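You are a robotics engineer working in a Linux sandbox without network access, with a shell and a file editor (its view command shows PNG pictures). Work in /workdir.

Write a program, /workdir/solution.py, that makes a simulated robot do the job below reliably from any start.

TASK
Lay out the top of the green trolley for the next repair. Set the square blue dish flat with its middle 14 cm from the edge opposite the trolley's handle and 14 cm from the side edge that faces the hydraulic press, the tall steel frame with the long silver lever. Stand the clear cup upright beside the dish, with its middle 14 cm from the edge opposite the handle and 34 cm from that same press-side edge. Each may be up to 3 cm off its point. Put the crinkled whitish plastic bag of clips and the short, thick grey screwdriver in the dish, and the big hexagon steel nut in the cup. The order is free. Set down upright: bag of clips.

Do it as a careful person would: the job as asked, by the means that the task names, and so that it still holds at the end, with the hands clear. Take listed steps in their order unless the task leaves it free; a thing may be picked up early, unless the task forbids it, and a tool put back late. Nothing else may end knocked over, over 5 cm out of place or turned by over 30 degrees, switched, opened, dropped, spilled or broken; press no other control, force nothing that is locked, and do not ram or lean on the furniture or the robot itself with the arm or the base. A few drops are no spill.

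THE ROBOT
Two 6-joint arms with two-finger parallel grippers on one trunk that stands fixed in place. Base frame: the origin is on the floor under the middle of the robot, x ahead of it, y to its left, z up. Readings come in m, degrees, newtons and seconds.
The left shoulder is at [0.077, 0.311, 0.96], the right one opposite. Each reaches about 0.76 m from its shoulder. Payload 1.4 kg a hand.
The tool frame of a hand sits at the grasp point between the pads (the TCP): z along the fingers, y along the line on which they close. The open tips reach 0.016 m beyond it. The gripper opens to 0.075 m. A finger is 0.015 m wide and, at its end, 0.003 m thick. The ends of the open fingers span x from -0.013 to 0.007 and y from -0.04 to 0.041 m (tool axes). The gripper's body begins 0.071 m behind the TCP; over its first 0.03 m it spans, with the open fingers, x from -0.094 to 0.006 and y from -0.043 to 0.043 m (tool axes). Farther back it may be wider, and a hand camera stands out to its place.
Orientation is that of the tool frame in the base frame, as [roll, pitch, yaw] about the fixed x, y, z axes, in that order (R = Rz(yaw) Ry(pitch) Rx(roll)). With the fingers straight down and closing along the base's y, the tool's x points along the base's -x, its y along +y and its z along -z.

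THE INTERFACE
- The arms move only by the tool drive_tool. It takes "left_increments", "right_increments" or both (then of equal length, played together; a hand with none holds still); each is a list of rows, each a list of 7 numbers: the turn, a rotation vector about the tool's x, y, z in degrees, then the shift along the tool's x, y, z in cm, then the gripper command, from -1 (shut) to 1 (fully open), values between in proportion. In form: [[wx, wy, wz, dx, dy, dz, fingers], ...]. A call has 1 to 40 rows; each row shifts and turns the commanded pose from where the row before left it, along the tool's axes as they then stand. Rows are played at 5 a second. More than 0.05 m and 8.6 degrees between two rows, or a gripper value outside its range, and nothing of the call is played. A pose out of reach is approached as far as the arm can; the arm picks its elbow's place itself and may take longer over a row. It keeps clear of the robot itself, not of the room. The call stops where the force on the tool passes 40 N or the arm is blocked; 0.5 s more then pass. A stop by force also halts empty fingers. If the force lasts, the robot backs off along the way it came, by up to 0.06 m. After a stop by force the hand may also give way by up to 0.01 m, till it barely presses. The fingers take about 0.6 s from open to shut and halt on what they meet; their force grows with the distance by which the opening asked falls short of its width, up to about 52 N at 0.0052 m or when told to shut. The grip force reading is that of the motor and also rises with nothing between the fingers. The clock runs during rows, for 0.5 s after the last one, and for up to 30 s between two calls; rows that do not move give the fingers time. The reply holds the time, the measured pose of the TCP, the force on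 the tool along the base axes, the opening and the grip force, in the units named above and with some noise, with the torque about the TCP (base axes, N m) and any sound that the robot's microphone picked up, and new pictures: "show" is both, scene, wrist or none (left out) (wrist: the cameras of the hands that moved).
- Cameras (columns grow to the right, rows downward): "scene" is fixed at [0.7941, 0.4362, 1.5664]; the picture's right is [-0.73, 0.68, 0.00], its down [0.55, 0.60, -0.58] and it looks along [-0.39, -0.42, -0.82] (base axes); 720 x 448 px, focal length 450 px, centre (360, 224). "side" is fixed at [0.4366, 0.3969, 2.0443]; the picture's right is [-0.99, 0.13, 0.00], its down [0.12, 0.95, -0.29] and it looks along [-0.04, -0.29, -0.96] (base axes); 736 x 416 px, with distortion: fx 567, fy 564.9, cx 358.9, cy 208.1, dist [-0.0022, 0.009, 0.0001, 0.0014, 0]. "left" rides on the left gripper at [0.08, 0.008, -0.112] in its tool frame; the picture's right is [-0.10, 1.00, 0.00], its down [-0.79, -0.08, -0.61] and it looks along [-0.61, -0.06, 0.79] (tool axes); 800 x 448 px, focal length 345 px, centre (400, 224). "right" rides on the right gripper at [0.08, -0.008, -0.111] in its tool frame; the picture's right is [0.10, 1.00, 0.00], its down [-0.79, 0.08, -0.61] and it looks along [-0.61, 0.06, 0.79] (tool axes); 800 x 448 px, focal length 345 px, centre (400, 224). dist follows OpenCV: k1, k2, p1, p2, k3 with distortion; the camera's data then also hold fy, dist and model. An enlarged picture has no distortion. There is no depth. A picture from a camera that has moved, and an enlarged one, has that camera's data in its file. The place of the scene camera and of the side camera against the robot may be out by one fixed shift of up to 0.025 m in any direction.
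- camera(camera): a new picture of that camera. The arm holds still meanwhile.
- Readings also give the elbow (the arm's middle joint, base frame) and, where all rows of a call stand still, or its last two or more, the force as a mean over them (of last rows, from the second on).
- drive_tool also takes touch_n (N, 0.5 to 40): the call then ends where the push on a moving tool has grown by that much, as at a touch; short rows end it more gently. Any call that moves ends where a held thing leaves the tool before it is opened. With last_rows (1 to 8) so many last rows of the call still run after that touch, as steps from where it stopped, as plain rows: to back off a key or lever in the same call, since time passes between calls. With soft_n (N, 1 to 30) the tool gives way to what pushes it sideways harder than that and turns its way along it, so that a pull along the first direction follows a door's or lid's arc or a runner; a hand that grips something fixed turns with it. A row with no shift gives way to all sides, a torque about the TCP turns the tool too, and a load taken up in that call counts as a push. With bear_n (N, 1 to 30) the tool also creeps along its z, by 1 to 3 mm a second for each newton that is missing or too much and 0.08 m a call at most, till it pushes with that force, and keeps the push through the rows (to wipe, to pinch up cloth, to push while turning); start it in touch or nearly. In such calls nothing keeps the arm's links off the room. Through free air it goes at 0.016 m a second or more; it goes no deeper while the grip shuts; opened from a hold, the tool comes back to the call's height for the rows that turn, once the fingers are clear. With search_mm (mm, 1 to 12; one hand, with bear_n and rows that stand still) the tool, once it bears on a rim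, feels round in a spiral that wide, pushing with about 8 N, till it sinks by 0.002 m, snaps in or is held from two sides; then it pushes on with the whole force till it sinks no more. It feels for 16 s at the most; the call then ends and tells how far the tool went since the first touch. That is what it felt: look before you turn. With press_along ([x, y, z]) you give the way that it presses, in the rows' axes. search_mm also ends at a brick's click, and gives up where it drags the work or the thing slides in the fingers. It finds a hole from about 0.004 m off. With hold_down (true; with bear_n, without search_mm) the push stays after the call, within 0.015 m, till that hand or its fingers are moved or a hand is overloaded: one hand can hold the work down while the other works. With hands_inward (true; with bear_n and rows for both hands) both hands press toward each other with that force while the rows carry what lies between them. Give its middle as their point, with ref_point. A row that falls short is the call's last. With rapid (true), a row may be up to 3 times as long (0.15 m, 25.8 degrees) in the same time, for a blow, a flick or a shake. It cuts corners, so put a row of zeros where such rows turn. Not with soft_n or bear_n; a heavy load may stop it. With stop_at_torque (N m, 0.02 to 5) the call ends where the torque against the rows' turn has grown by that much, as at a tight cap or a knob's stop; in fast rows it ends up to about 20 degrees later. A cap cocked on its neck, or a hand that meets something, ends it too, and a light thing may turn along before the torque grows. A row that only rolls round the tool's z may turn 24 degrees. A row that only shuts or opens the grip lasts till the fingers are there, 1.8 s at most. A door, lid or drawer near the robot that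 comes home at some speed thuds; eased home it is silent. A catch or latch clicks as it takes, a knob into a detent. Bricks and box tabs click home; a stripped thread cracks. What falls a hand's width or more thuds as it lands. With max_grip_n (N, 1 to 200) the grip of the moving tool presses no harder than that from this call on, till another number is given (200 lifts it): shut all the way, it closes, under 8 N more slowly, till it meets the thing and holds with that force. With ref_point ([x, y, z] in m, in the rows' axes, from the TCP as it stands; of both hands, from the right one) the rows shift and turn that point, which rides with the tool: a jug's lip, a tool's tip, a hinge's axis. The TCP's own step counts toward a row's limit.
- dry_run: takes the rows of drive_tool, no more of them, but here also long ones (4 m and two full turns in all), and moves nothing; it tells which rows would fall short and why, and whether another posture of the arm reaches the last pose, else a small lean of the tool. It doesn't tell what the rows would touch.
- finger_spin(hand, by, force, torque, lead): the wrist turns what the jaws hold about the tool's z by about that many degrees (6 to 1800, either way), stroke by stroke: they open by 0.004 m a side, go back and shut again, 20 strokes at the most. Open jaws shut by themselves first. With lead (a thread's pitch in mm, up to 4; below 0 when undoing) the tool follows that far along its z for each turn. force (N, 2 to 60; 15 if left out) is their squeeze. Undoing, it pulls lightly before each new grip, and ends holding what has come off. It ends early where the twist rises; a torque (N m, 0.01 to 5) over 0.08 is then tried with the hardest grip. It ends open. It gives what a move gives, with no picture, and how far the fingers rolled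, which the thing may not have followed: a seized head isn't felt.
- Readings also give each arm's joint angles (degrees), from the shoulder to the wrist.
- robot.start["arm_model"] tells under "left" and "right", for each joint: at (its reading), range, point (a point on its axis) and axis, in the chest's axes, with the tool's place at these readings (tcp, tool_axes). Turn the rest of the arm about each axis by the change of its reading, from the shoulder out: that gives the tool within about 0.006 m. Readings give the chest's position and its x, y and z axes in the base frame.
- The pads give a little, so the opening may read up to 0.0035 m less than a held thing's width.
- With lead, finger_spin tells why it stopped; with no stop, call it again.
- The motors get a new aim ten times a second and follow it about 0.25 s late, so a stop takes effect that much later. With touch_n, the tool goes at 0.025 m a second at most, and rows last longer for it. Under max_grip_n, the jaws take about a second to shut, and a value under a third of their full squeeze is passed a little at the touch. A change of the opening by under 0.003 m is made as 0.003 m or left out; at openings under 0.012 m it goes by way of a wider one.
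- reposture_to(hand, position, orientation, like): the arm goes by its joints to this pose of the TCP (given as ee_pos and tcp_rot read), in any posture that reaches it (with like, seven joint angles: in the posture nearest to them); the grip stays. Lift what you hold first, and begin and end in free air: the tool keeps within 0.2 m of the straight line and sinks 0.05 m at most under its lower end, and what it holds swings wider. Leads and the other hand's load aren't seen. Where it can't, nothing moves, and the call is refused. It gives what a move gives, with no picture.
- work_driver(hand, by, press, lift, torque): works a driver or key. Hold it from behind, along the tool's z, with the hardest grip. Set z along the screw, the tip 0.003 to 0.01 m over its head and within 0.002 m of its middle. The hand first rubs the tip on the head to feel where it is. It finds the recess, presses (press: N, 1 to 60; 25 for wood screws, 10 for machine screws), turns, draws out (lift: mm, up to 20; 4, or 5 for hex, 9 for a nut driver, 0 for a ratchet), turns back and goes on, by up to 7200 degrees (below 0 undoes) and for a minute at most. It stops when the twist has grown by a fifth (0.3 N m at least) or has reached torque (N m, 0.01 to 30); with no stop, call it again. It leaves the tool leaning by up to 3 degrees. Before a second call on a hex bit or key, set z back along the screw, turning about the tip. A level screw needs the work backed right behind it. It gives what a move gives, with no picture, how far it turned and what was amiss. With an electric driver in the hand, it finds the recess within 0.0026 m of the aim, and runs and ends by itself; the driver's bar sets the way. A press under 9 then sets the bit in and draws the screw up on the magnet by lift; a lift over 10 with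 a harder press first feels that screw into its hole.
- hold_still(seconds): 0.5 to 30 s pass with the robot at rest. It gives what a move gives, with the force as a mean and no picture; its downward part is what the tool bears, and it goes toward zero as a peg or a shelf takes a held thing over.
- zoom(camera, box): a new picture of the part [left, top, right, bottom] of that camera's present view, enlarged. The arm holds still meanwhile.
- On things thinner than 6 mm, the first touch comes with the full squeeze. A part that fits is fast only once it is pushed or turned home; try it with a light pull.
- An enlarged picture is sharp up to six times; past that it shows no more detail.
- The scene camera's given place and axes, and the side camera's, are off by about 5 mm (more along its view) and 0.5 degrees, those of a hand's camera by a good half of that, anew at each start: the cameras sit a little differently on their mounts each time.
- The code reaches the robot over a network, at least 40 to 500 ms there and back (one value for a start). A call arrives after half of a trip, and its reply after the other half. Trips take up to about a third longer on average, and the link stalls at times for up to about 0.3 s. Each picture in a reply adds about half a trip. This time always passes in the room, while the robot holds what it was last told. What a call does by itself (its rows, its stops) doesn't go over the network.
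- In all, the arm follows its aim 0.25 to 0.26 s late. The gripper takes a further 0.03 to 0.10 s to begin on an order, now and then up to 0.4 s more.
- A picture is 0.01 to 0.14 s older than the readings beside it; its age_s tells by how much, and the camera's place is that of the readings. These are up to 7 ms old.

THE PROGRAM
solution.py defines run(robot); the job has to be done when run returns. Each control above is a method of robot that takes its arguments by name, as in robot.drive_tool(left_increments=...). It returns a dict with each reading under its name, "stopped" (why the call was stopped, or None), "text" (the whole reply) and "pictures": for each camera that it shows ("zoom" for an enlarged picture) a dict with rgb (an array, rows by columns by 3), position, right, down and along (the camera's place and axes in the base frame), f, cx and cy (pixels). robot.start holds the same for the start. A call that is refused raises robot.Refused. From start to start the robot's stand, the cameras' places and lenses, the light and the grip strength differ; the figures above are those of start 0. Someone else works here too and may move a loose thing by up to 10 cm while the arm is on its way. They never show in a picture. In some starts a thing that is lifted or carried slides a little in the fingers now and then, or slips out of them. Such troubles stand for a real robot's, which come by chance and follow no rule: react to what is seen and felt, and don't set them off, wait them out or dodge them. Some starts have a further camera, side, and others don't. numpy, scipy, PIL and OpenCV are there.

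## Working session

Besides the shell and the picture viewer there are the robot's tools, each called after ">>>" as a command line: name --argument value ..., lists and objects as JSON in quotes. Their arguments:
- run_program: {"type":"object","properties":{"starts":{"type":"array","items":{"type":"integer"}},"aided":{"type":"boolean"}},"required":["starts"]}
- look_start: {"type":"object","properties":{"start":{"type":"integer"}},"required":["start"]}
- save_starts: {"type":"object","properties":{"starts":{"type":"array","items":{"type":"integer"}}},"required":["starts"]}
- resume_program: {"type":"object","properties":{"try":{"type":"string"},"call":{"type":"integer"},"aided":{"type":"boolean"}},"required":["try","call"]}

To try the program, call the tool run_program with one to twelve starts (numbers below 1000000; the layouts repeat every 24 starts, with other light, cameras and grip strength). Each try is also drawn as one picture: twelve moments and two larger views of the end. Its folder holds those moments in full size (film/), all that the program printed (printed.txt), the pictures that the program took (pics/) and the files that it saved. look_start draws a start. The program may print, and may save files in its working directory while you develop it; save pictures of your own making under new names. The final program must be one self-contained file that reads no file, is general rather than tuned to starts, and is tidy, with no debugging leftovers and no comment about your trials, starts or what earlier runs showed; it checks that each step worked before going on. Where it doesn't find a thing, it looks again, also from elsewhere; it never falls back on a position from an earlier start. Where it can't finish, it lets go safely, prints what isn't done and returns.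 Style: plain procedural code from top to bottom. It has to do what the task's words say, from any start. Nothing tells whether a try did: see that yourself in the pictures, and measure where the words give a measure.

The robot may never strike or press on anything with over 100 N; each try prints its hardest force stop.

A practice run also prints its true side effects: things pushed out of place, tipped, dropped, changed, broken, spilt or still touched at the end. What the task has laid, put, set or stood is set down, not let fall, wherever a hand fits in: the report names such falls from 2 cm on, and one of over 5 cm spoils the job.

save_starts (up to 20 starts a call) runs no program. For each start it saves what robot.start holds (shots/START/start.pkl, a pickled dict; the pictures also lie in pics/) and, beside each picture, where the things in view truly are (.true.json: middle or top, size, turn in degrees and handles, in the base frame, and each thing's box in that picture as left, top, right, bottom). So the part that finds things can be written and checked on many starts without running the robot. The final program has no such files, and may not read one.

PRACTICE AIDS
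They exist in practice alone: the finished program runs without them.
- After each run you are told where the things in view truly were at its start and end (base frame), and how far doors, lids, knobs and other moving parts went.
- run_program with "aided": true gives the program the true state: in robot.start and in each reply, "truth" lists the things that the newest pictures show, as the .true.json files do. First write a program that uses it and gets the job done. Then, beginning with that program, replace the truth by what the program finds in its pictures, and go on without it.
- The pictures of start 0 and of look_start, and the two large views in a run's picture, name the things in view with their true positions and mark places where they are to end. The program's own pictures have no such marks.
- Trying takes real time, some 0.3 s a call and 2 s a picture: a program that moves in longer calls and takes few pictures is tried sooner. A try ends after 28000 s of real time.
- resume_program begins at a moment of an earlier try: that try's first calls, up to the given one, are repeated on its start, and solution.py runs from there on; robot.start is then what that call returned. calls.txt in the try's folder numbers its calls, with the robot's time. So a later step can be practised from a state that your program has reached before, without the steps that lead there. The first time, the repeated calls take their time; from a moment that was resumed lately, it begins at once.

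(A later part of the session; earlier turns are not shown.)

```bash
cd /workdir; sed -n 1,400p solution.py
```

```text
"""Lays out the trolley's top: the dish and the cup on their points, bag and screwdriver in the dish, nut in the cup.

The cameras are placed against the stains on the top, and the things are found by fitting their shapes to the
pictures. One thing is moved at a time; after each move all is looked at afresh, till nothing is left to do."""
import itertools

import cv2
import numpy as np
from scipy.optimize import least_squares
from scipy.spatial.transform import Rotation

# The trolley frame has its origin in the middle of the top's floor, x toward the handle and z up.
TOP_HALF = np.array([0.2415, 0.2615])   # to the middle of the rim
TOP_HEIGHT = 0.725
RIM_HEIGHT, RIM_HALF_WIDTH = 0.022, 0.004
HANDLE_BENDS = np.array([[0.24, 0.255, 0.03], [0.265, 0.25, 0.125], [0.335, 0.17, 0.18]])   # of its left half
MAP_STEP = 0.0015
UP = np.array([0.0, 0.0, 1.0])


# ---------------------------------------------------------------- geometry

def turn(degrees):
    """Rotation matrix (or stack of them) of a rotation vector given in degrees."""
    matrices = Rotation.from_rotvec(np.reshape(degrees, (-1, 3)), degrees=True).as_matrix()
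    return matrices.reshape(np.shape(degrees) + (3,))


def turn_of(matrix):
    return Rotation.from_matrix(matrix.reshape(-1, 3, 3)).as_rotvec(degrees=True).reshape(matrix.shape[:-1])


def yawed(degrees):
    return turn(np.multiply.outer(degrees, UP))


def wrapped(degrees, period=360):
    return (degrees + period / 2) % period - period / 2


def frame(position, axes):
    """Pose matrix (or stack of them) with this origin and these axes."""
    pose = np.zeros(np.broadcast_shapes(np.shape(position)[:-1], axes.shape[:-2]) + (4, 4))
    pose[..., :3, :3], pose[..., :3, 3], pose[..., 3, 3] = axes, position, 1
    return pose


def frame_at(place):
    """The pose of a place, which is x, y, z and a heading."""
    place = np.asarray(place, float)
    return frame(place[..., :3], yawed(place[..., 3]))


def heading_of(pose):
    return np.degrees(np.arctan2(pose[1, 0], pose[0, 0]))


def posed(points, pose):
    return points @ np.swapaxes(pose[..., :3, :3], -1, -2) + pose[..., None, :3, 3]


def placed(points, place):
    return posed(points, frame_at(place))


def raised(pose, height):
    return frame(height * UP, np.eye(3)) @ pose


def pose_gap(pose, goal):
    """The shift (m) and the turn (degrees) that lead from a pose to a goal."""
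    swing = turn_of(goal[..., :3, :3] @ np.swapaxes(pose[..., :3, :3], -1, -2))
    return np.concatenate([goal[..., :3, 3] - pose[..., :3, 3], swing], -1)


def grid(*axes):
    return np.stack(np.meshgrid(*axes, indexing="ij"), -1).reshape(-1, len(axes)).astype(float)


def tube(bends, radius):
    """Convex point sets that cover a line of straight pieces."""
    ball = grid(*[[-1, -0.3, 0.3, 1]] * 3)
    ball *= radius / np.linalg.norm(ball, axis=1, keepdims=True)
    return [np.vstack([a + ball, b + ball]) for a, b in zip(bends[:-1], bends[1:])]


def climb(score, guess, spread, rounds=10, count=120):
    """Cross-entropy search for the best parameters near a guess; score takes a stack of them."""
    random = np.random.default_rng(0)
    best, spread = np.array(guess, float), np.array(spread, float)
    middle = best
    for _ in range(rounds):
        trials = np.vstack([best, middle, middle + spread * random.standard_normal((count, len(best)))])
        values = score(trials)
        elite = trials[np.argsort(-values)[:count // 8]]
        best, middle = elite[0], elite.mean(0)
        spread = 0.35 * spread + 0.65 * elite.std(0)
    return best, values.max()


# ---------------------------------------------------------------- pictures

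def make_view(picture):
    """A picture with its camera, its log colour ratios and its plain colour classes."""
    rgb = cv2.GaussianBlur(picture["rgb"].astype(np.float32), (0, 0), 0.7)
    red, green, blue = np.moveaxis(np.log(rgb + 6), -1, 0)
    axes = np.array([picture["right"], picture["down"], picture["along"]], float).T
    view = {"rgb": rgb, "p": np.array(picture["position"], float), "R": turn(turn_of(axes)),
            "f": picture["f"], "c": np.array([picture["cx"], picture["cy"]]) - 0.5,
            "light": green, "g_r": green - red, "g_b": green - blue}
    paint = (view["g_b"] > 0.22) & (view["g_r"] > 0) & (view["g_r"] < 0.28) & (green > np.log(70))
    view["paint"] = [np.median(view[key][paint]) if paint.sum() > 300 else usual
                     for key, usual in (("g_r", 0.12), ("g_b", 0.39), ("light", 5.0))]
    view["green"] = paint
    return view


def project(view, points):
    """Pixel places of points; those behind the camera land far outside the picture."""
    local = (points - view["p"]) @ view["R"]
    depth = local[..., 2:]
    return np.where(depth > 0.01, view["c"] + view["f"] * local[..., :2] / np.maximum(depth, 0.01), -1e4)


def sample(image, pixels, outside=0.0):
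    """Bilinear values of an image at pixel places of any shape."""
    flat = np.clip(pixels, -1e4, 1e4).reshape(-1, 2).astype(np.float32)
    padded = np.resize(flat, (-(-len(flat) // 1024), 1024, 2))
    values = cv2.remap(image.astype(np.float32, copy=False), padded, None, cv2.INTER_LINEAR,
                       borderValue=outside)
    return values.reshape(-1)[:len(flat)].reshape(pixels.shape[:-1])


def silhouette(view, parts, grow=0):
    """Mask of what these convex point sets cover in the view."""
    mask = np.zeros(view["light"].shape, np.uint8)
    for points in parts:
        pixels = project(view, points.reshape(-1, 3))
        pixels = pixels[pixels[:, 0] > -1e4]
        if len(pixels) > 2:
            cv2.fillConvexPoly(mask, cv2.convexHull(np.int32(np.clip(pixels, -9e3, 9e3).round())), 1)
    return cv2.dilate(mask, np.ones((2 * grow + 1,) * 2)) > 0


def moved_view(view, change):
    """The view with its camera shifted (m) and turned (degrees) by six numbers."""
    return {**view, "p": view["p"] + change[:3], "R": turn(change[3:]) @ view["R"]}


def camera_pose(view):
    return frame(view["p"], view["R"])


def seen_from(view, pose):
    """The view with its camera at this pose."""
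    return {**view, "p": pose[:3, 3], "R": pose[:3, :3]}


# ---------------------------------------------------------------- the trolley

def rim_points(offset, height):
    """Points along the four sides of the top, this far outside the rim's middle."""
    along = np.linspace(-0.85, 0.85, 40)[:, None]
    sides = [axis * (TOP_HALF + offset) * sign + axis[::-1] * TOP_HALF * along
             for axis in np.eye(2) for sign in (-1, 1)]
    return np.dstack([sides, np.full((4, 40), height)])


def handle_pixels(view):
    """Where the view shows the purer green of the handle."""
    return (view["g_r"] > view["paint"][0] + 0.17) & (view["g_b"] > view["paint"][1]) & (view["light"] > np.log(80))


def find_trolley(view):
    """Rough place of the green top in the base frame, its heading true but for quarter turns."""
    step = 0.006
    xs, ys = np.arange(-0.2, 1.3, step), np.arange(-0.75, 0.75, step)
    pixels = project(view, grid(xs, ys, [TOP_HEIGHT + RIM_HEIGHT])).reshape(len(xs), len(ys), 2)
    blue = (view["g_b"] < -0.2) & (view["g_r"] > 0.25) & (view["light"] > np.log(75))
    top = sample(view["green"] + 0.6 * blue - 0.4, pixels)
    cells = grid(np.arange(-70, 71), np.arange(-70, 71)) * step
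    found = []
    for yaw in np.arange(-90, 90, 3):
        beyond = (np.abs(cells @ yawed(yaw)[:2, :2]) - TOP_HALF).max(1).reshape(141, 141)
        fit = cv2.filter2D(top, -1, np.float32(beyond < 0) - np.float32((beyond >= 0) & (beyond < 0.04)),
                           borderType=cv2.BORDER_CONSTANT)
        i, j = np.unravel_index(fit.argmax(), fit.shape)
        found.append((fit.max(), xs[i], ys[j], yaw))
    _, x, y, yaw = max(found)
    return np.array([x, y, TOP_HEIGHT, yaw])


def face_handle(views, trolley):
    """The top's place turned to head toward the handle; None where the views don't show that clearly."""
    places = trolley + grid([0], [0], [0], [0, 90, 180, 270])
    handles = placed(np.vstack([HANDLE_BENDS, HANDLE_BENDS[::-1] * [1, -1, 1]]), places)
    shown = sum(np.array([(handle_pixels(view) & silhouette(view, tube(bends, 0.06))).sum() for bends in handles])
                for view in views)
    return places[shown.argmax()] if shown.max() > 100 + 1.3 * np.sort(shown)[-2] else None


def fit_rim(view, shift_doubt, turn_doubt):
    """The view with its camera set so that the rim lies on its bright line, and how well it does."""
    greenness = view["rgb"] @ np.float32([-0.5, 1, -0.5])
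    greenness = np.clip(greenness / np.median(greenness[view["green"]]), 0, 1.5)
    in_front = cv2.morphologyEx(np.uint8(handle_pixels(view) | (view["g_b"] > 1)), cv2.MORPH_OPEN, np.ones((5, 5)))
    greenness[cv2.dilate(in_front, np.ones((7, 7))) > 0] = np.nan
    middle = rim_points(0, RIM_HEIGHT)
    outward = project(view, rim_points(0.002, RIM_HEIGHT)) - project(view, middle)
    outward /= np.linalg.norm(outward, axis=-1, keepdims=True) + 1e-9
    pixel = np.linalg.norm(view["p"]) / view["f"]
    toward = view["p"] / np.linalg.norm(view["p"])

    def seen(trial):
        """Shift x, y, shift along the view and a turn about the trolley's middle."""
        shift = trial[:, None, :3] * [1, 1, 0] + trial[:, None, 2:3] * toward
        return (middle.reshape(-1, 3) @ turn(trial[:, 3:]).transpose(0, 2, 1) + shift)

    def contrast(trial, image, reach):
        pixels = project(view, seen(trial)).reshape(-1, 4, 40, 2)
        on, out, inner = (sample(image, pixels + k * reach * outward, np.nan) for k in (0, 1, -1))
        ridge = np.clip(on - out, -0.3, 0.4) + np.clip(on - inner, -0.3, 0.3)
        return np.nan_to_num(ridge).mean((1, 2)) - 0.004 * (trial[:, 3:5] ** 2).sum(1)

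    soft = cv2.GaussianBlur(greenness, (0, 0), 0.002 / pixel)
    shifts = np.arange(-shift_doubt, shift_doubt + 0.001, 0.004)
    fits = []
    for depth in np.arange(-0.04, 0.041, 0.01):
        trials = grid(shifts, shifts, [depth], [0], [0], np.arange(-turn_doubt, turn_doubt + 1))
        values = np.concatenate([contrast(chunk, soft, 0.007 / pixel) for chunk in np.array_split(trials, 20)])
        fits.append(climb(lambda t: contrast(t, greenness, 0.004 / pixel), trials[values.argmax()],
                          [0.002, 0.002, 0.01, 0.3, 0.3, 0.5], 16))
    best, quality = max(fits, key=lambda fit: fit[1])
    back = turn(best[3:])
    shift = best[:3] * [1, 1, 0] + best[2] * toward
    return {**view, "p": (view["p"] - shift) @ back, "R": back.T @ view["R"]}, quality


# ---------------------------------------------------------------- the map of the top's floor

def map_points():
    xs, ys = (np.arange(-half, half, MAP_STEP) for half in TOP_HALF)
    return grid(xs, ys, [0]).reshape(len(xs), len(ys), 3)


def floor_pattern(view):
    """The rust and stains on the floor, laid out on the map, and the weight of each cell."""
    points = map_points()
    pixels = project(view, points)
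    g_r, g_b, light = view["paint"]
    floor = ((view["g_b"] > 0.62 * g_b) & (view["g_b"] < 2.1 * g_b) & (view["g_r"] < g_r + 0.17)
             & (view["light"] > light - 1.2))
    floor = cv2.erode(cv2.morphologyEx(np.uint8(floor), cv2.MORPH_CLOSE, np.ones((3, 3))), np.ones((5, 5)))
    at_rim = points + (view["p"] - points) * RIM_HEIGHT / max(view["p"][2], 0.04)
    clear = (np.maximum(np.abs(at_rim), np.abs(points))[..., :2] < TOP_HALF - 0.012).all(-1)
    ray = np.linalg.norm(points - view["p"], axis=-1)
    blur = ray * ray / view["p"][2] / view["f"]
    valid = np.float32((sample(floor, pixels) > 0.99) & clear & (blur < 0.008))
    stains = view["g_r"] + 0.5 * view["light"]
    sharp, soft = (sample(cv2.GaussianBlur(stains, (0, 0), s), pixels) for s in (0.5, 1.8))
    flat = np.where(blur < 0.0007, soft, sharp) * valid
    near, wide = (cv2.GaussianBlur(flat, (0, 0), s) / (cv2.GaussianBlur(valid, (0, 0), s) + 1e-4)
                  for s in (0.8, 6))
    return np.float32(np.tanh((near - wide) / 0.12) * valid), np.float32(valid / (blur + 0.001) ** 2)


def extend_map(floor_map, view):
    """Adds to the map what this view shows of the floor where the map is still blank."""
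    pattern, weight = floor_pattern(view)
    fresh = (weight > 0) & ~floor_map["known"]
    floor_map["pattern"][fresh] = pattern[fresh]
    floor_map["known"] |= fresh


def match_floor(floor_map, view, reach):
    """Places on the map of patches of the view's floor, with the pixels where they are seen."""
    pattern, weight = floor_pattern(view)
    points, half, cells = map_points(), 14, int(reach / MAP_STEP)
    known = np.pad(floor_map["pattern"], cells + half)
    known = known + np.float32(np.random.default_rng(0).normal(0, 0.01, known.shape))
    pattern, usable = np.pad(pattern, half), np.pad(weight > 0, half)
    share = cv2.blur(np.float32(weight > 0), (2 * half + 1,) * 2, borderType=cv2.BORDER_CONSTANT)
    stride = 7 if (share > 0.6).sum() < 15000 else 12
    places, pixels = [], []
    for i, j in np.argwhere(share[::stride, ::stride] > 0.6) * stride:
        patch = pattern[i:i + 2 * half + 1, j:j + 2 * half + 1]
        area = known[i:i + 2 * (half + cells) + 1, j:j + 2 * (half + cells) + 1]
        likeness = cv2.matchTemplate(area, patch, cv2.TM_CCOEFF_NORMED)
        a, b = np.unravel_index(likeness.argmax(), likeness.shape)
        if likeness[a, b] < 0.55 or min(a, b) == 0 or max(a, b) == 2 * cells:
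            continue
        fine = [(v[2] - v[0]) / (4 * v[1] - 2 * v[0] - 2 * v[2] + 1e-9)
                for v in (likeness[a - 1:a + 2, b], likeness[a, b - 1:b + 2])]
        places.append(points[i, j] + MAP_STEP * np.array([a + fine[0] - cells, b + fine[1] - cells, 0]))
        pixels.append(project(view, points[i, j]))
    return np.reshape(places, (-1, 3)), np.reshape(pixels, (-1, 2))


def floor_misfit(view, places, pixels):
    """How far the rays of these pixels meet the floor from where the map has them."""
    rays = np.c_[(pixels - view["c"]) / view["f"], np.ones(len(pixels))] @ view["R"].T
    hits = view["p"] + rays * (view["p"][2] / np.maximum(-rays[:, 2:], 1e-3))
    return (hits - places)[:, :2]


def register(floor_map, view, shift_doubt, turn_doubt):
    """The view with its camera placed by the floor's pattern, or None where that isn't seen."""
    doubt = np.repeat([shift_doubt, turn_doubt], 3)
    change = np.zeros(6)
    wide = min(0.09, 2.5 * shift_doubt + 2.5 * np.radians(turn_doubt) * np.linalg.norm(view["p"]))
    for reach in (wide, 0.012, 0.006):
        places, pixels = match_floor(floor_map, moved_view(view, change), reach)
        if len(places) < 8:
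            return None
        if reach == wide:
            start = floor_misfit(view, places, pixels) + places[:, :2]
            _, agree = cv2.estimateAffine2D(start, places[:, :2].copy(), ransacReprojThreshold=0.006)
            if agree is None or agree.sum() < 6:
                return None
            places, pixels = places[agree.ravel() > 0], pixels[agree.ravel() > 0]
        blur = 0.0005 + 0.0005 * ((places - view["p"]) ** 2).sum(1, keepdims=True) / view["p"][2] * 345 / view["f"]

        def misfit(trial):
            return np.r_[(floor_misfit(moved_view(view, trial), places, pixels) / blur).ravel(), trial / doubt]

        change = least_squares(misfit, change, x_scale=doubt, loss="soft_l1", f_scale=1.5).x
    good = np.linalg.norm(misfit(change)[:-6].reshape(-1, 2), axis=1) < 2
    if good.sum() < 10 or good.mean() < 0.6:
        return None
    return moved_view(view, change)


# ---------------------------------------------------------------- shapes

def box_ring(x0, x1, y0, y1, z):
    return np.array([[x0, y0, z], [x1, y0, z], [x1, y1, z], [x0, y1, z]])


def round_ring(rx, ry, z, corners=24):
    angles = np.arange(corners) * 2 * np.pi / corners
    return np.c_[rx * np.cos(angles), ry * np.sin(angles), np.full(corners, z)]


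def rod(stations, height):
    """Rings along x, from (x, radius) pairs, about an axis at this height."""
    return np.array([round_ring(r, r, x, 12)[:, [2, 0, 1]] + height * UP for x, r in stations])


def skin(rings, step):
    """Points about one step apart on the surface that joins a stack of rings."""
    points = []
    for low, high in zip(rings[:-1], rings[1:]):
        for ring in np.linspace(low, high, 2 + int(np.linalg.norm(high - low, axis=1).max() / step)):
            for a, b in zip(ring, np.roll(ring, -1, 0)):
                points.append(np.linspace(a, b, 1 + int(np.linalg.norm(b - a) / step), endpoint=False))
    return np.vstack(points)


# Each shape is a list of convex parts, each part a stack of rings; z = 0 is what it rests on.
DISH_HALF, DISH_HEIGHT, DISH_FLOOR = 0.1, 0.025, 0.003
CUP_FOOT, CUP_MOUTH, CUP_HEIGHT = 0.036, 0.042, 0.1
NUT_RADIUS, NUT_WIDTH, NUT_HEIGHT = 0.0165, 0.0286, 0.027
SHAPES = {
    "dish": [np.array([box_ring(-0.099, 0.099, -0.099, 0.099, z) for z in (0, DISH_HEIGHT)])],
    "cup": [np.array([round_ring(CUP_FOOT, CUP_FOOT, 0), round_ring(CUP_MOUTH, CUP_MOUTH, CUP_HEIGHT)])],
    "bag": [np.array([round_ring(*ring) for ring in (
        (0.061, 0.021, 0), (0.067, 0.0255, 0.02), (0.068, 0.0265, 0.045), (0.064, 0.025, 0.07),
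        (0.052, 0.02, 0.088), (0.022, 0.012, 0.102), (0.02, 0.001, 0.103))])],
    "screwdriver": [rod([(-0.0725, 0.014), (-0.064, 0.0205), (-0.012, 0.0205), (0.028, 0.016), (0.0325, 0.01)], 0.018),
                    rod([(0.0325, 0.0025), (0.0725, 0.0025)], 0.018)],
    "nut": [np.array([round_ring(r, r, z, 12) for r, z in
                      ((NUT_RADIUS, 0), (NUT_RADIUS, NUT_HEIGHT), (0.008, NUT_HEIGHT))])],
    "lying nut": [np.array([round_ring(NUT_RADIUS, NUT_RADIUS, x, 6)[:, [2, 0, 1]] + NUT_WIDTH / 2 * UP
                            for x in (-NUT_HEIGHT / 2, NUT_HEIGHT / 2)])],
    "carton": [np.array([box_ring(-0.065, 0.065, -0.031, 0.031, z) for z in (0, 0.09)])],
}
SKINS = {name: np.vstack([skin(part, 0.002) for part in parts]) for name, parts in SHAPES.items()}
SYMMETRY = {"dish": 90, "cup": 1e-6, "bag": 180, "screwdriver": 360, "nut": 1e-6, "lying nut": 90, "carton": 180}


def hand_parts(gap):
    """The fingers, the body, the wrist and the camera on its stalk, in the tool frame."""
    sections = [(0.016, -0.007, 0, 0.003), (-0.011, -0.030, 0, 0.008), (-0.034, -0.049, 0.001, 0.017),
                (-0.047, -0.067, 0.002, 0.024), (-0.058, -0.094, 0.003, 0.031), (-0.072, -0.094, 0.003, 0.031)]
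    fingers = [np.array([box_ring(back, 0.007, side * (gap / 2 + inner), side * (gap / 2 + outer), z)
                         for z, back, inner, outer in sections]) for side in (-1, 1)]
    body = np.array([box_ring(-0.094, 0.007, -0.044, 0.044, z) for z in (-0.063, -0.095)])
    wrist = np.array([round_ring(r, r, z, 12) - [0.044, 0, 0] for r, z in ((0.033, -0.095), (0.045, -0.25))])
    camera = rod([(-0.01, 0.008), (0.065, 0.008), (0.07, 0.022), (0.102, 0.022)], -0.124)
    return fingers + [body, wrist, camera]


# ---------------------------------------------------------------- finding the things

def thing_parts(thing):
    return [placed(part.reshape(-1, 3), thing["place"]) for part in SHAPES[thing["shape"]]]


def walls(half_x, half_y, height, place):
    foot = placed(box_ring(-half_x, half_x, -half_y, half_y, 0), place)
```

```bash
cd /workdir; sed -n 400,900p solution.py
```

```text
    foot = placed(box_ring(-half_x, half_x, -half_y, half_y, 0), place)
    return [np.array([a, b, a + height * UP, b + height * UP]) for a, b in zip(foot, np.roll(foot, 1, 0))]


def add_colours(view, robot_parts):
    """Adds to a placed view how blue, yellow and pale its pixels are, and where the robot hides the top."""
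    def ramp(value, width):
        return np.clip(0.5 + value / width, 0, 1)

    _, g_b, light = view["paint"]
    view["blue"] = ramp(view["g_r"] - view["g_b"] - 0.4, 0.3)
    view["yellow"] = ramp(view["g_b"] - 1.0, 0.4)
    view["lit"] = ramp(view["light"] - light + 1.15, 0.3)
    view["pale"] = ramp(0.68 * g_b - view["g_b"], 0.4 * g_b) * (1 - view["blue"])
    view["hidden"] = silhouette(view, robot_parts, 4)
    inside = [box_ring(-TOP_HALF[0], TOP_HALF[0], -TOP_HALF[1], TOP_HALF[1], z) for z in (0, RIM_HEIGHT)]
    cells = np.vstack([skin(np.array(inside), 0.02), grid(*(np.linspace(-h, h, 20) for h in TOP_HALF), [0])])
    view["over top"] = silhouette(view, [cells])
    return view


def evidence(view, name, others):
    """Per pixel, from 1 (the colour of this thing) through 0 (no telling) to -1 (bare background)."""
    rim = silhouette(view, walls(*TOP_HALF, RIM_HEIGHT, [0, 0, 0, 0]))
    if name == "dish":
        says = view["blue"] * view["over top"] - (1 - view["blue"]) * (1 - view["pale"]) * (1 - view["yellow"]) * ~rim
    elif name == "carton":
        says = view["yellow"] - (1 - view["yellow"]) * (1 - view["pale"]) * view["lit"] * ~rim
    else:
        if "dish" in others:
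            rim |= silhouette(view, walls(DISH_HALF, DISH_HALF, DISH_HEIGHT, others["dish"]["place"]))
        says = (view["pale"] * view["lit"] - (1 - view["pale"]) * (1 - view["yellow"]) * ~rim) * view["over top"]
        known = [part for other, thing in others.items() if other != "dish" for part in thing_parts(thing)]
        says = np.where(silhouette(view, known, 2), np.minimum(says, 0), says)
    return np.float32(says * ~view["hidden"])


def outline(view, shape, place):
    """Points of a shape that make its outline in the view, and the way outward at each (pixels a metre)."""
    points, outward = [np.zeros((0, 3))], [np.zeros((0, 2))]
    for part in SHAPES[shape]:
        corners = part.reshape(-1, 3)
        pixels = project(view, placed(corners, place))
        if (pixels[:, 0] <= -1e4).any():
            continue
        hull = cv2.convexHull(np.float32(pixels), returnPoints=False).ravel()
        scale = view["f"] / ((place[:3] - view["p"]) @ view["R"][:, 2])
        lengths = np.r_[0, np.linalg.norm(pixels[np.roll(hull, -1)] - pixels[hull], axis=1).cumsum()]
        stops = np.linspace(0, lengths[-1], int(np.clip(lengths[-1] / (0.004 * scale), 8, 120)), endpoint=False)
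        k = np.searchsorted(lengths, stops, "right") - 1
        a, b = hull[k], np.roll(hull, -1)[k]
        share = ((stops - lengths[k]) / np.diff(lengths)[k])[:, None]
        points.append(corners[a] * (1 - share) + corners[b] * share)
        outward.append((pixels[b] - pixels[a])[:, ::-1] * [1, -1] / np.diff(lengths)[k, None] * scale)
    return np.vstack(points), np.vstack(outward)


def cup_mouth(view, places):
    """How well a thin bright ring, the cup's mouth, shows at each place."""
    step = max(0.003, 2.2 * np.linalg.norm(view["p"] - places[0, :3]) / view["f"])
    inner, on, outer = (project(view, placed(round_ring(r, r, CUP_HEIGHT, 36), places))
                        for r in CUP_MOUTH - 0.001 + np.array([-step, 0, step]))
    shine = view["light"] - view["g_b"]
    ridge = sample(shine, on) - np.maximum(sample(shine, inner), sample(shine, outer))
    return (np.clip(ridge / 0.15, -0.3, 1) * sample(~view["hidden"], on)).mean(-1)


def nut_face(view, places, says):
    """How well a bright ring round a dark hole, the nut's upper face, shows at each place."""
    hole, face, beyond = (project(view, placed(round_ring(r, r, NUT_HEIGHT, 12), places))
                          for r in (0.0035, 0.012, 0.0185))
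    depth = sample(view["light"], face) - sample(view["light"], hole).mean(-1, keepdims=True)
    bright = sample(says, face)
    edge = bright.mean(-1) - sample(says, beyond).mean(-1)
    return (np.clip(depth / 1.2, 0, 1) * np.maximum(bright, 0)).mean(-1) + 0.15 * edge


def nut_flats(view, places, says):
    """How well three bright flats, the upper ones of a nut that lies on its side, show at each place."""
    across = [(-0.0195, 0.0143), (-0.013, 0.0205), (0, NUT_WIDTH), (0.013, 0.0205), (0.0195, 0.0143)]
    points = np.array([[x, y, z] for x in (-0.0165, -0.0115, 0, 0.0115, 0.0165) for y, z in across])
    on_nut = np.pad(np.ones((3, 3), bool), 1).ravel()
    shown = sample(says, project(view, placed(points, places)))
    return np.maximum(shown, 0.2 * shown)[:, on_nut].mean(1) - np.maximum(shown, 0)[:, ~on_nut].mean(1)


def cup_is_filled(views, things):
    """Whether most views show sharp edges on the cup's even floor, through its mouth or through its wall."""
    cup = things["cup"]["place"][:3]
    spots = cup + grid(*[np.linspace(-0.035, 0.035, 71)] * 2, [0.004]).reshape(71, 71, 3)
    others = [part for name in things if name not in ("cup", "nut", "dish") for part in thing_parts(things[name])]
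    edges = []
    for view in views:
        pixels = project(view, spots)
        at_mouth = spots + (view["p"] - spots) * CUP_HEIGHT / view["p"][2]
        on_floor, in_mouth = (np.linalg.norm((points - cup)[..., :2], axis=-1) for points in (spots, at_mouth))
        free = sample(~(view["hidden"] | silhouette(view, others, 3)), pixels) > 0.99
        free = cv2.erode(np.uint8(free & (on_floor < 0.029) & (np.abs(in_mouth - CUP_MOUTH) > 0.005)), np.ones((5, 5)))
        if free.sum() > 700:
            slope = np.hypot(*np.gradient(cv2.GaussianBlur(sample(view["light"], pixels), (0, 0), 1)))
            edges.append(np.percentile(slope[free > 0], 92))
    return len(edges) > 0 and np.median(edges) > 0.025


def rest_height(places, others):
    """The height of what lies under each place: the top's floor or the dish's."""
    if "dish" not in others:
        return np.zeros(len(places))
    dish = others["dish"]["place"]
    return DISH_FLOOR * (np.abs((places[:, :2] - dish[:2]) @ yawed(dish[3])[:2, :2]).max(1) < DISH_HALF)


def fit_thing(views, name, shape, things):
    """The place where a shape best matches the views, with the mark that each view gives it."""
    earlier, others = things.get(name), {other: things[other] for other in things if other != name}
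    says = [evidence(view, name, others) for view in views]
    body = SHAPES[shape][0].reshape(-1, 3)
    middle = (body.min(0) + body.max(0)) / 2
    spots = SKINS[shape][np.random.default_rng(0).choice(len(SKINS[shape]), 60)]
    spots = middle + (spots - middle) * np.linspace(0.6, 1, 60)[:, None]
    step = 0.003 if name in ("cup", "nut") else 0.01
    headings = np.arange(0, 180, 30) if shape == "lying nut" else np.arange(0, SYMMETRY[shape], 15)
    nut_mark = nut_flats if shape == "lying nut" else nut_face
    cells = grid(*(np.arange(-half + 0.01, half, step) for half in TOP_HALF))
    if earlier is not None and earlier["seen"]:
        cells = cells[np.linalg.norm(cells - earlier["place"][:2], axis=1) < 0.14]

    def full(trials):
        return np.c_[trials[:, :2], rest_height(trials, others), trials[:, 2]]

    def rough(trials):
        places = full(trials)
        if name == "nut":
            return sum(nut_mark(view, places, image) for view, image in zip(views, says))
        points = placed(spots, places)
        return sum(sample(image, project(view, points)).mean(-1)
                   + (2 * cup_mouth(view, places) if shape == "cup" else 0) for view, image in zip(views, says))

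    def close(trials, outlines, reaches):
        places, marks = full(trials), np.zeros((len(views), len(trials)))
        for k, (view, image, (points, outward)) in enumerate(zip(views, says, outlines)):
            if name == "nut":
                marks[k] = nut_mark(view, places, image)
            elif len(points):
                pixels = project(view, placed(points, places))
                edge = np.mean([sample(image, pixels - r * outward) - sample(image, pixels + r * outward)
                                for r in reaches], (0, 2)) / 2
                marks[k] = 0.5 * edge + cup_mouth(view, places) if shape == "cup" else edge
        return marks

    trials = np.vstack([np.c_[cells, np.full(len(cells), heading)] for heading in headings])
    values = np.concatenate([rough(chunk) for chunk in np.array_split(trials, 1 + len(trials) // 5000)])
    starts = [trials[values.argmax()]]
    if shape == "screwdriver":
        starts.append(starts[0] + [*(yawed(starts[0][2])[:2, 0] * -0.04), 180])
    if earlier is not None:
        starts.append(earlier["place"][[0, 1, 3]])
    weights = np.array([1 / np.sqrt(np.linalg.norm(view["p"] - [*starts[-1][:2], 0.04])) for view in views])
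    fits = []
    for best in starts:
        for reaches, spread in (((0.002, 0.005, 0.01), step * 0.6), ((0.0015, 0.003), 0.002)):
            outlines = [outline(view, shape, full(best[None])[0]) for view in views]
            swing = 0 if len(headings) == 1 else 8 if name == "nut" else spread * 1200
            best, value = climb(lambda t: weights @ close(t, outlines, reaches), best, [spread, spread, swing], 7, 80)
        fits.append((value, best, close(best[None], outlines, reaches)[:, 0]))
    _, best, marks = max(fits, key=lambda fit: fit[0])
    return {"shape": shape, "place": full(best[None])[0], "marks": marks}


def find_lever(views):
    """The two ends of the press's silver lever beside the top, and how clearly it shows."""
    def ends(trials):
        return np.stack([np.c_[np.full(len(trials), x), trials[:, k:k + 2]] for x, k in ((-0.2, 0), (0.3, 2))], 1)

    def band(trials):
        points = np.moveaxis(np.linspace(*np.moveaxis(ends(trials), 1, 0), 30), 0, 1)
        total = 0
        for view, image in zip(views, steel):
            across = np.cross(points - view["p"], points[:, -1:] - points[:, :1])
            across /= np.linalg.norm(across, axis=-1, keepdims=True)
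            left, on_left, on_right, right = (sample(image, project(view, points + k * across))
                                              for k in (-0.02, -0.005, 0.005, 0.02))
            total = total + ((on_left + on_right) / 2 - np.maximum(left, right)).mean(-1)
        return total

    steel = [np.float32((np.abs(view["paint"][1] - 0.385 - view["g_b"]) < 0.055)
                        & (np.abs(view["paint"][0] - 0.115 - view["g_r"]) < 0.07)
                        & (view["light"] > view["paint"][2] - 0.6)) for view in views]
    outs, heights = np.arange(0.28, 0.46, 0.012), np.arange(0.04, 0.3, 0.025)
    trials = np.vstack([grid(side * outs, heights, side * outs, heights) for side in (-1, 1)])
    trials = trials[np.abs(trials[:, 0] - trials[:, 2]) < 0.05]
    best, clarity = climb(band, trials[band(trials).argmax()], [0.006, 0.012, 0.006, 0.012])
    return ends(best[None])[0], clarity


def fit_fingers(view, gap):
    """How far the fingertips lie from where a hand camera (told in the tool frame) expects them, or None."""
    corners = np.array([[0.007, 0.0065, -0.0065], [0.007, 0.0028, 0.013], [0.007, 0, 0.013],
                        [-0.0065, 0, 0.013], [-0.019, 0, -0.0015]]) + [0, gap / 2, 0]
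    counts = (14, 5, 10, 8)
    edge = np.vstack([np.linspace(a, b, n) for a, b, n in zip(corners, corners[1:], counts)])
    points = np.vstack([edge * [1, side, 1] for side in (-1, 1)])
    along = np.vstack([side * np.diff(project(view, corners * [1, side, 1]), axis=0).repeat(counts, 0)
                       for side in (-1, 1)])
    outward = along[:, ::-1] * [-1, 1] / np.linalg.norm(along, axis=1, keepdims=True)
    shade = np.sqrt(view["rgb"][..., 1])

    def contrast(shifts, reach):
        pixels = project(view, points + shifts[:, None])
        steps = np.tanh((sample(shade, pixels + reach * outward) - sample(shade, pixels - reach * outward)) / 5)
        return steps.reshape(len(shifts), 2, -1).mean(2)

    trials = grid(*[np.arange(-0.009, 0.0091, 0.001)] * 3)
    shift, _ = climb(lambda t: contrast(t, 1.2).mean(1), trials[contrast(trials, 2.5).mean(1).argmax()], [0.001] * 3)
    return shift if contrast(shift[None], 1.2).min() > 0.55 and np.abs(shift).max() < 0.012 else None


# ---------------------------------------------------------------- the arms

JOINTS = [0, 1, 3, 4, 5, 6]
FRICTION = np.array([0.18, 0.68, 0.33, 0.3, 0.22, 0.25])   # degrees by which each joint trails its aim
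FINGERS_DOWN = np.diag([-1.0, 1.0, -1.0])
FULL_GAP = 0.075
TRUNK_FRONT, TRUNK_LEDGE = 0.205, -0.055   # a hand's camera keeps ahead of this or above that, in the chest's frame


def make_arm(start, side, base):
    """An arm with its chain of joints told in the trolley frame; base is the base frame's pose there."""
    model = start["arm_model"][side]
    chest = base @ frame(start["chest position"], np.transpose(start["chest axes"]))
    axes = np.array(model["axis"])[JOINTS] @ chest[:3, :3].T
    chain = {"at": np.array(model["at"])[JOINTS], "range": np.array(model["range"])[JOINTS].T + [[1.5], [-1.5]],
             "axis": axes / np.linalg.norm(axes, axis=1, keepdims=True),
             "point": posed(np.array(model["point"])[JOINTS], chest),
             "tool": chest @ frame(model["tcp"], turn(turn_of(np.transpose(model["tool_axes"]))))}
    arm = {"side": side, "told": chain, "true": chain, "chest": chest, "fingers": 1.0,
           "sightings": [], "tip shifts": []}
    read(arm, start)
    aim_where_it_is(arm)
    outward = 1 if side == "left" else -1
    arm["rest"] = chest @ frame([0.25, 0.38 * outward, 0.055], FINGERS_DOWN)
    return arm


def read(arm, reply):
    arm["angles"] = np.array(reply[arm["side"] + "_joint angles"])[JOINTS]
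    arm["gap"] = reply[arm["side"] + "_finger_gap"]
    arm["push"] = reply[arm["side"] + "_contact_force"][2]
    arm["slipped"] = "left the tool" in (reply.get("stopped") or "")


def aim_where_it_is(arm):
    arm["aim"], arm["lead"] = arm["angles"], np.zeros(6)


def forward(chain, angles):
    """The tool's pose, its change for a degree of each joint, and the joints' places."""
    link, axes, points = frame(np.zeros(angles.shape[:-1] + (3,)), np.eye(3)), [], []
    for k, (axis, point) in enumerate(zip(chain["axis"], chain["point"])):
        axes.append(link[..., :3, :3] @ axis)
        points.append(link[..., :3, :3] @ point + link[..., :3, 3])
        swing = turn(np.multiply.outer(angles[..., k] - chain["at"][k], axis))
        link = link @ frame(point - swing @ point, swing)
    tool, axes, points = link @ chain["tool"], np.stack(axes, -2), np.stack(points, -2)
    rates = np.concatenate([np.radians(np.cross(axes, tool[..., None, :3, 3] - points)), axes], -1)
    return tool, np.swapaxes(rates, -1, -2), points


def inverse(chain, goal, angles, rounds=22):
    """The joint angles within range that come nearest to a pose (or each of a stack), and by what they miss it."""
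    weights, (low, high) = np.repeat([1, 0.0018], 3), chain["range"]
    angles = np.broadcast_to(angles, goal.shape[:-2] + (6,))
    for _ in range(rounds):
        tool, rates, _ = forward(chain, angles)
        miss, rates = pose_gap(tool, goal) * weights, rates * weights[:, None]
        pull = (miss[..., None, :] @ rates)[..., 0, :]
        free = ~((angles <= low) & (pull < 0) | (angles >= high) & (pull > 0))
        rates = rates * free[..., None, :]
        step = np.linalg.solve(np.swapaxes(rates, -1, -2) @ rates + 2e-8 * np.eye(6), (pull * free)[..., None])[..., 0]
        angles = np.clip(angles + step / np.maximum(1, np.abs(step).max(-1, keepdims=True) / 20), low, high)
        if np.abs(step).max() < 0.01:
            break
    return angles, np.linalg.norm(miss, axis=-1)


def reach_margin(arm, poses):
    """Degrees that the joints have left at each pose; below zero where it is out of reach or meets the trunk.

    Those of the elbow count less toward its stretched end, where the hand is hard to steer."""
    chain = arm["true"]
    angles, miss = inverse(chain, poses, chain["at"] * [0, 1, 1, 1, 1, 0])
    left = np.minimum((angles - chain["range"][0]) / [1, 1, 4, 1, 1, 1], chain["range"][1] - angles)
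    camera = np.linalg.inv(arm["chest"]) @ forward(arm["told"], angles)[0] @ arm["mount"]
    clear = (camera[..., 0, 3] > TRUNK_FRONT) | (camera[..., 2, 3] > TRUNK_LEDGE)
    return np.where((miss < 0.001) & clear, left.min(-1), -1)


def hand_pose(arm):
    return forward(arm["true"], arm["angles"])[0]


def attitude(arm, pose):
    """Heading, lean and roll of the hand against the chest."""
    return Rotation.from_matrix(arm["chest"][:3, :3].T @ pose[:3, :3] @ FINGERS_DOWN).as_euler("ZYX", degrees=True)


def between(arm, start, end, shares):
    """Poses on the straight way between two, turning the way round that the wrist allows."""
    shares = np.asarray(shares)[:, None]
    angles = (1 - shares) * attitude(arm, start) + shares * attitude(arm, end)
    axes = arm["chest"][:3, :3] @ Rotation.from_euler("ZYX", angles, degrees=True).as_matrix() @ FINGERS_DOWN
    return frame((1 - shares) * start[:3, 3] + shares * end[:3, 3], axes)


def calibrate(arms):
    """Corrects the arms' chains by the poses at which their cameras have truly been seen to be."""
    doubt = np.r_[[0.025] * 3, np.tile(np.repeat([2.5, 0.003, 1.0], [6, 3, 3]), len(arms))]
    noise = np.repeat([0.0015, 0.3], 3)
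    rows, sides = [np.diag(1 / doubt)], [np.zeros(len(doubt))]
    for k, arm in enumerate(arms):
        for angles, camera in arm["sightings"]:
            tool, rates, _ = forward(arm["told"], angles)
            row = np.zeros((6, len(doubt)))
            row[:3, :3] = np.eye(3)
            row[:, 3 + 12 * k:15 + 12 * k] = np.hstack([rates, np.kron(np.eye(2), tool[:3, :3])])
            rows.append(row / noise[:, None])
            sides.append(pose_gap(tool, camera @ np.linalg.inv(camera_mount(arm))) / noise)
    errors = np.linalg.lstsq(np.vstack(rows), np.concatenate(sides), rcond=None)[0]
    for k, arm in enumerate(arms):
        told, shift, own = arm["told"], errors[:3], errors[3 + 12 * k:15 + 12 * k]
        true = {**told, "at": told["at"] - own[:6], "point": told["point"] + shift,
                "tool": frame(shift, np.eye(3)) @ told["tool"] @ frame(own[6:9], turn(own[9:]))}
        for angles, camera in arm["sightings"][-1:]:
            seen = camera @ np.linalg.inv(camera_mount(arm))
            true["tool"] = true["tool"] @ np.linalg.inv(forward(true, angles)[0]) @ seen
        arm["true"] = true


def camera_mount(arm):
    """The pose of the hand's camera against its fingers."""
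    shift = np.median(arm["tip shifts"], 0) if arm["tip shifts"] else np.zeros(3)
    return frame(-shift, np.eye(3)) @ arm["mount"]


def arm_parts(arm):
    """Convex point sets that cover the links and the hand."""
    tool, _, points = forward(arm["true"], arm["angles"])
    return [posed(part.reshape(-1, 3), tool) for part in hand_parts(arm["gap"])] + tube(points[1:5], 0.06)


def play(robot, arm, aims, **options):
    """Plays joint aims as rows of the tool; returns the last reply, in which falling short counts as a stop."""
    for first in range(0, len(aims), 40):
        poses = forward(arm["told"], np.vstack([arm["aim"], aims[first:first + 40]]))[0]
        steps = np.linalg.inv(poses[:-1]) @ poses[1:]
        rows = np.c_[turn_of(steps[:, :3, :3]), 100 * steps[:, :3, 3], np.full(len(steps), arm["fingers"])]
        reply = robot.drive_tool(**{arm["side"] + "_increments": rows.tolist()}, **options)
        if "out of reach" in reply["text"] and not reply["stopped"]:
            reply = {**reply, "stopped": "out of reach"}
        read(arm, reply)
        arm["aim"] = aims[first:first + 40][-1]
        if reply["stopped"] or np.abs(arm["aim"] - arm["angles"]).max() > 6:
            aim_where_it_is(arm)
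            break
    return reply


def drive(robot, arm, poses, stride=0.026, **options):
    """Takes the hand through poses, aiming ahead by what friction and load hold back; False if stopped."""
    way = [hand_pose(arm)]
    for pose in poses:
        swing = np.abs(attitude(arm, pose) - attitude(arm, way[-1])).sum()
        count = int(max(np.linalg.norm(pose_gap(way[-1], pose)[:3]) / stride, swing / min(4.5, 250 * stride))) + 2
        shares = np.arange(1, count + 1) / count
        way += list(between(arm, way[-1], pose, shares * shares * (3 - 2 * shares)))
    angles, aims = arm["angles"], [arm["aim"]]
    loaded = arm["fingers"] == -1
    sag = np.clip(arm["aim"] - angles - arm["lead"], *np.array([-1, 1]) * (4 if loaded else 1.5))
    for pose in way[1:]:
        step = inverse(arm["true"], pose, angles)[0] - angles
        angles = angles + step
        arm["lead"] = np.clip(arm["lead"] + 3 * step, -FRICTION, FRICTION)
        sag = sag if loaded else sag * np.exp(-np.abs(step).max() / 6)
        aim = angles + arm["lead"] + sag
        row = pose_gap(*forward(arm["told"], np.array([aims[-1], aim]))[0])
        pieces = 1 + int(max(np.linalg.norm(row[:3]) / 0.046, np.linalg.norm(row[3:]) / 8))
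        aims += list(np.linspace(aims[-1], aim, pieces + 1)[1:])
    try:
        return not play(robot, arm, np.array(aims[1:]), **options)["stopped"]
    except robot.Refused:
        return False


def settle(robot, arm, pose, within=0.0025):
    """Corrects the hand's pose till it is this near; False if it stays well off."""
    for _ in range(4):
        now = hand_pose(arm)
        shift, swing = np.linalg.norm(pose_gap(now, pose).reshape(2, 3), axis=1)
        if shift < within and swing < 3:
            break
        if not drive(robot, arm, [pose if swing > 2 else frame(pose[:3, 3], now[:3, :3])], 0.008):
            return False
    return np.linalg.norm(pose_gap(hand_pose(arm), pose)[:3]) < within + 0.005


def set_fingers(robot, arm, gap, **options):
    arm["fingers"] = 2 * gap / FULL_GAP - 1
    return play(robot, arm, np.array([arm["aim"]] * 3), **options)


# ---------------------------------------------------------------- looking

NAMES = ("dish", "carton", "cup", "nut", "bag", "screwdriver")
LEAST_MARK = {"dish": 0.15, "carton": 0.15, "cup": 0.45, "nut": 0.8, "lying nut": 0.7, "bag": 0.25, "screwdriver": 0.3}


def zoom_box(view):
    """The part of a fixed camera's picture that holds the top and what stands on it."""
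    corners = project(view, grid([-0.28, 0.28], [-0.3, 0.3], [0, 0.08]))
    height, width = view["light"].shape
    return np.clip(np.r_[corners.min(0), corners.max(0)], 0, [width, height] * 2).astype(int).tolist()


def place_trolley(wide, fixed):
    """The pose of the base frame in the trolley frame, from whole pictures; None where the handle isn't seen."""
    rims = []
    for camera in fixed:
        trolley, told = face_handle(wide.values(), find_trolley(wide[camera])), camera_pose(wide[camera])
        if trolley is not None:
            view, quality = fit_rim(seen_from(wide[camera], np.linalg.inv(frame_at(trolley)) @ told), 0.1, 12)
            rims.append((quality, told @ np.linalg.inv(camera_pose(view))))
    if not rims:
        return None
    _, pose = max(rims, key=lambda rim: rim[0])
    return np.linalg.inv(frame_at([*pose[:2, 3], TOP_HEIGHT, heading_of(pose)]))


def set_up(robot, start):
    """Finds the trolley and the press, maps the top's floor and places the cameras against it; None if it can't."""
    wide = {camera: make_view(picture) for camera, picture in start["pictures"].items()}
    fixed = [camera for camera in wide if camera not in ("left", "right")]
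    base = place_trolley(wide, fixed)
    if base is None:
        return None
    wide = {camera: seen_from(view, base @ camera_pose(view)) for camera, view in wide.items()}
    cells = map_points().shape[:2]
    bench = {"robot": robot, "things": {}, "fixed": {}, "lever": [], "misses": [], "jumps": [], "cleared for": None,
             "arms": [make_arm(start, side, base) for side in ("left", "right")],
             "floor": {"pattern": np.zeros(cells, np.float32), "known": np.zeros(cells, bool)}}
    rims = []
    for camera in fixed:
        view = make_view(robot.zoom(camera=camera, box=zoom_box(wide[camera]))["pictures"]["zoom"])
        told = base @ camera_pose(view)
        rims.append((*fit_rim(seen_from(view, told), 0.052, 3), camera, told))
    for view, quality, camera, told in sorted(rims, key=lambda rim: -rim[1]):
        if bench["fixed"]:
            view = register(bench["floor"], seen_from(view, told), 0.02, 1.5)
        if view is not None and (bench["fixed"] or quality > 0.2):
            extend_map(bench["floor"], view)
            bench["fixed"][camera] = {"box": zoom_box(wide[camera]), "pose": camera_pose(view)}
            wide[camera] = seen_from(wide[camera], camera_pose(view) @ np.linalg.inv(told) @ camera_pose(wide[camera]))
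    if not bench["fixed"]:
        return None
    for arm in bench["arms"]:
        arm["mount"] = np.linalg.inv(hand_pose(arm)) @ camera_pose(wide[arm["side"]])
    hands = [place_hand_view(bench, arm, wide[arm["side"]]) for arm in bench["arms"]]
    lever, clarity = find_lever([wide[camera] for camera in bench["fixed"]] + [view for view in hands if view])
    if clarity < 0.2:
        return None
    bench["press side"] = np.sign(lever[0, 1])
    lever = lever + np.outer([-0.1, 0.4], lever[1] - lever[0])
    bench["lever"] = [np.vstack([end + round_ring(0.014, 0.014, 0, 8)[:, ::-1] for end in lever])]
    return bench


def place_hand_view(bench, arm, view):
    """Places a hand's picture by the floor's pattern and corrects the arm by it; None where it can't."""
    if arm["gap"] > 0.02 and arm["fingers"] > -1 and len(arm["tip shifts"]) < 5:
        shift = fit_fingers(seen_from(view, arm["mount"]), arm["gap"])
        arm["tip shifts"] += [] if shift is None else [shift]
    view = seen_from(view, hand_pose(arm) @ camera_mount(arm))
    for doubt in ((0.005, 1.5), (0.015, 4)) if arm["sightings"] else ((0.02, 4),):
        registered = register(bench["floor"], view, *doubt)
        if registered is not None:
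            arm["sightings"].append((arm["angles"], camera_pose(registered)))
            calibrate(bench["arms"])
            return registered
    return None


def look(bench, arms, fixed=True):
    """New views, placed and coloured, from the cameras of these hands and from the fixed ones."""
    robot, views = bench["robot"], []
    for arm in arms:
        picture = play(robot, arm, arm["aim"][None], show="wrist")["pictures"][arm["side"]]
        view = place_hand_view(bench, arm, make_view(picture))
        arm["sighted"] = view is not None
        if view is not None:
            other = [part for each in bench["arms"] if each is not arm for part in arm_parts(each)]
            views.append(add_colours(view, arm_parts(arm)[:3] + other + bench["lever"]))
    for camera, known in bench["fixed"].items() if fixed else ():
```

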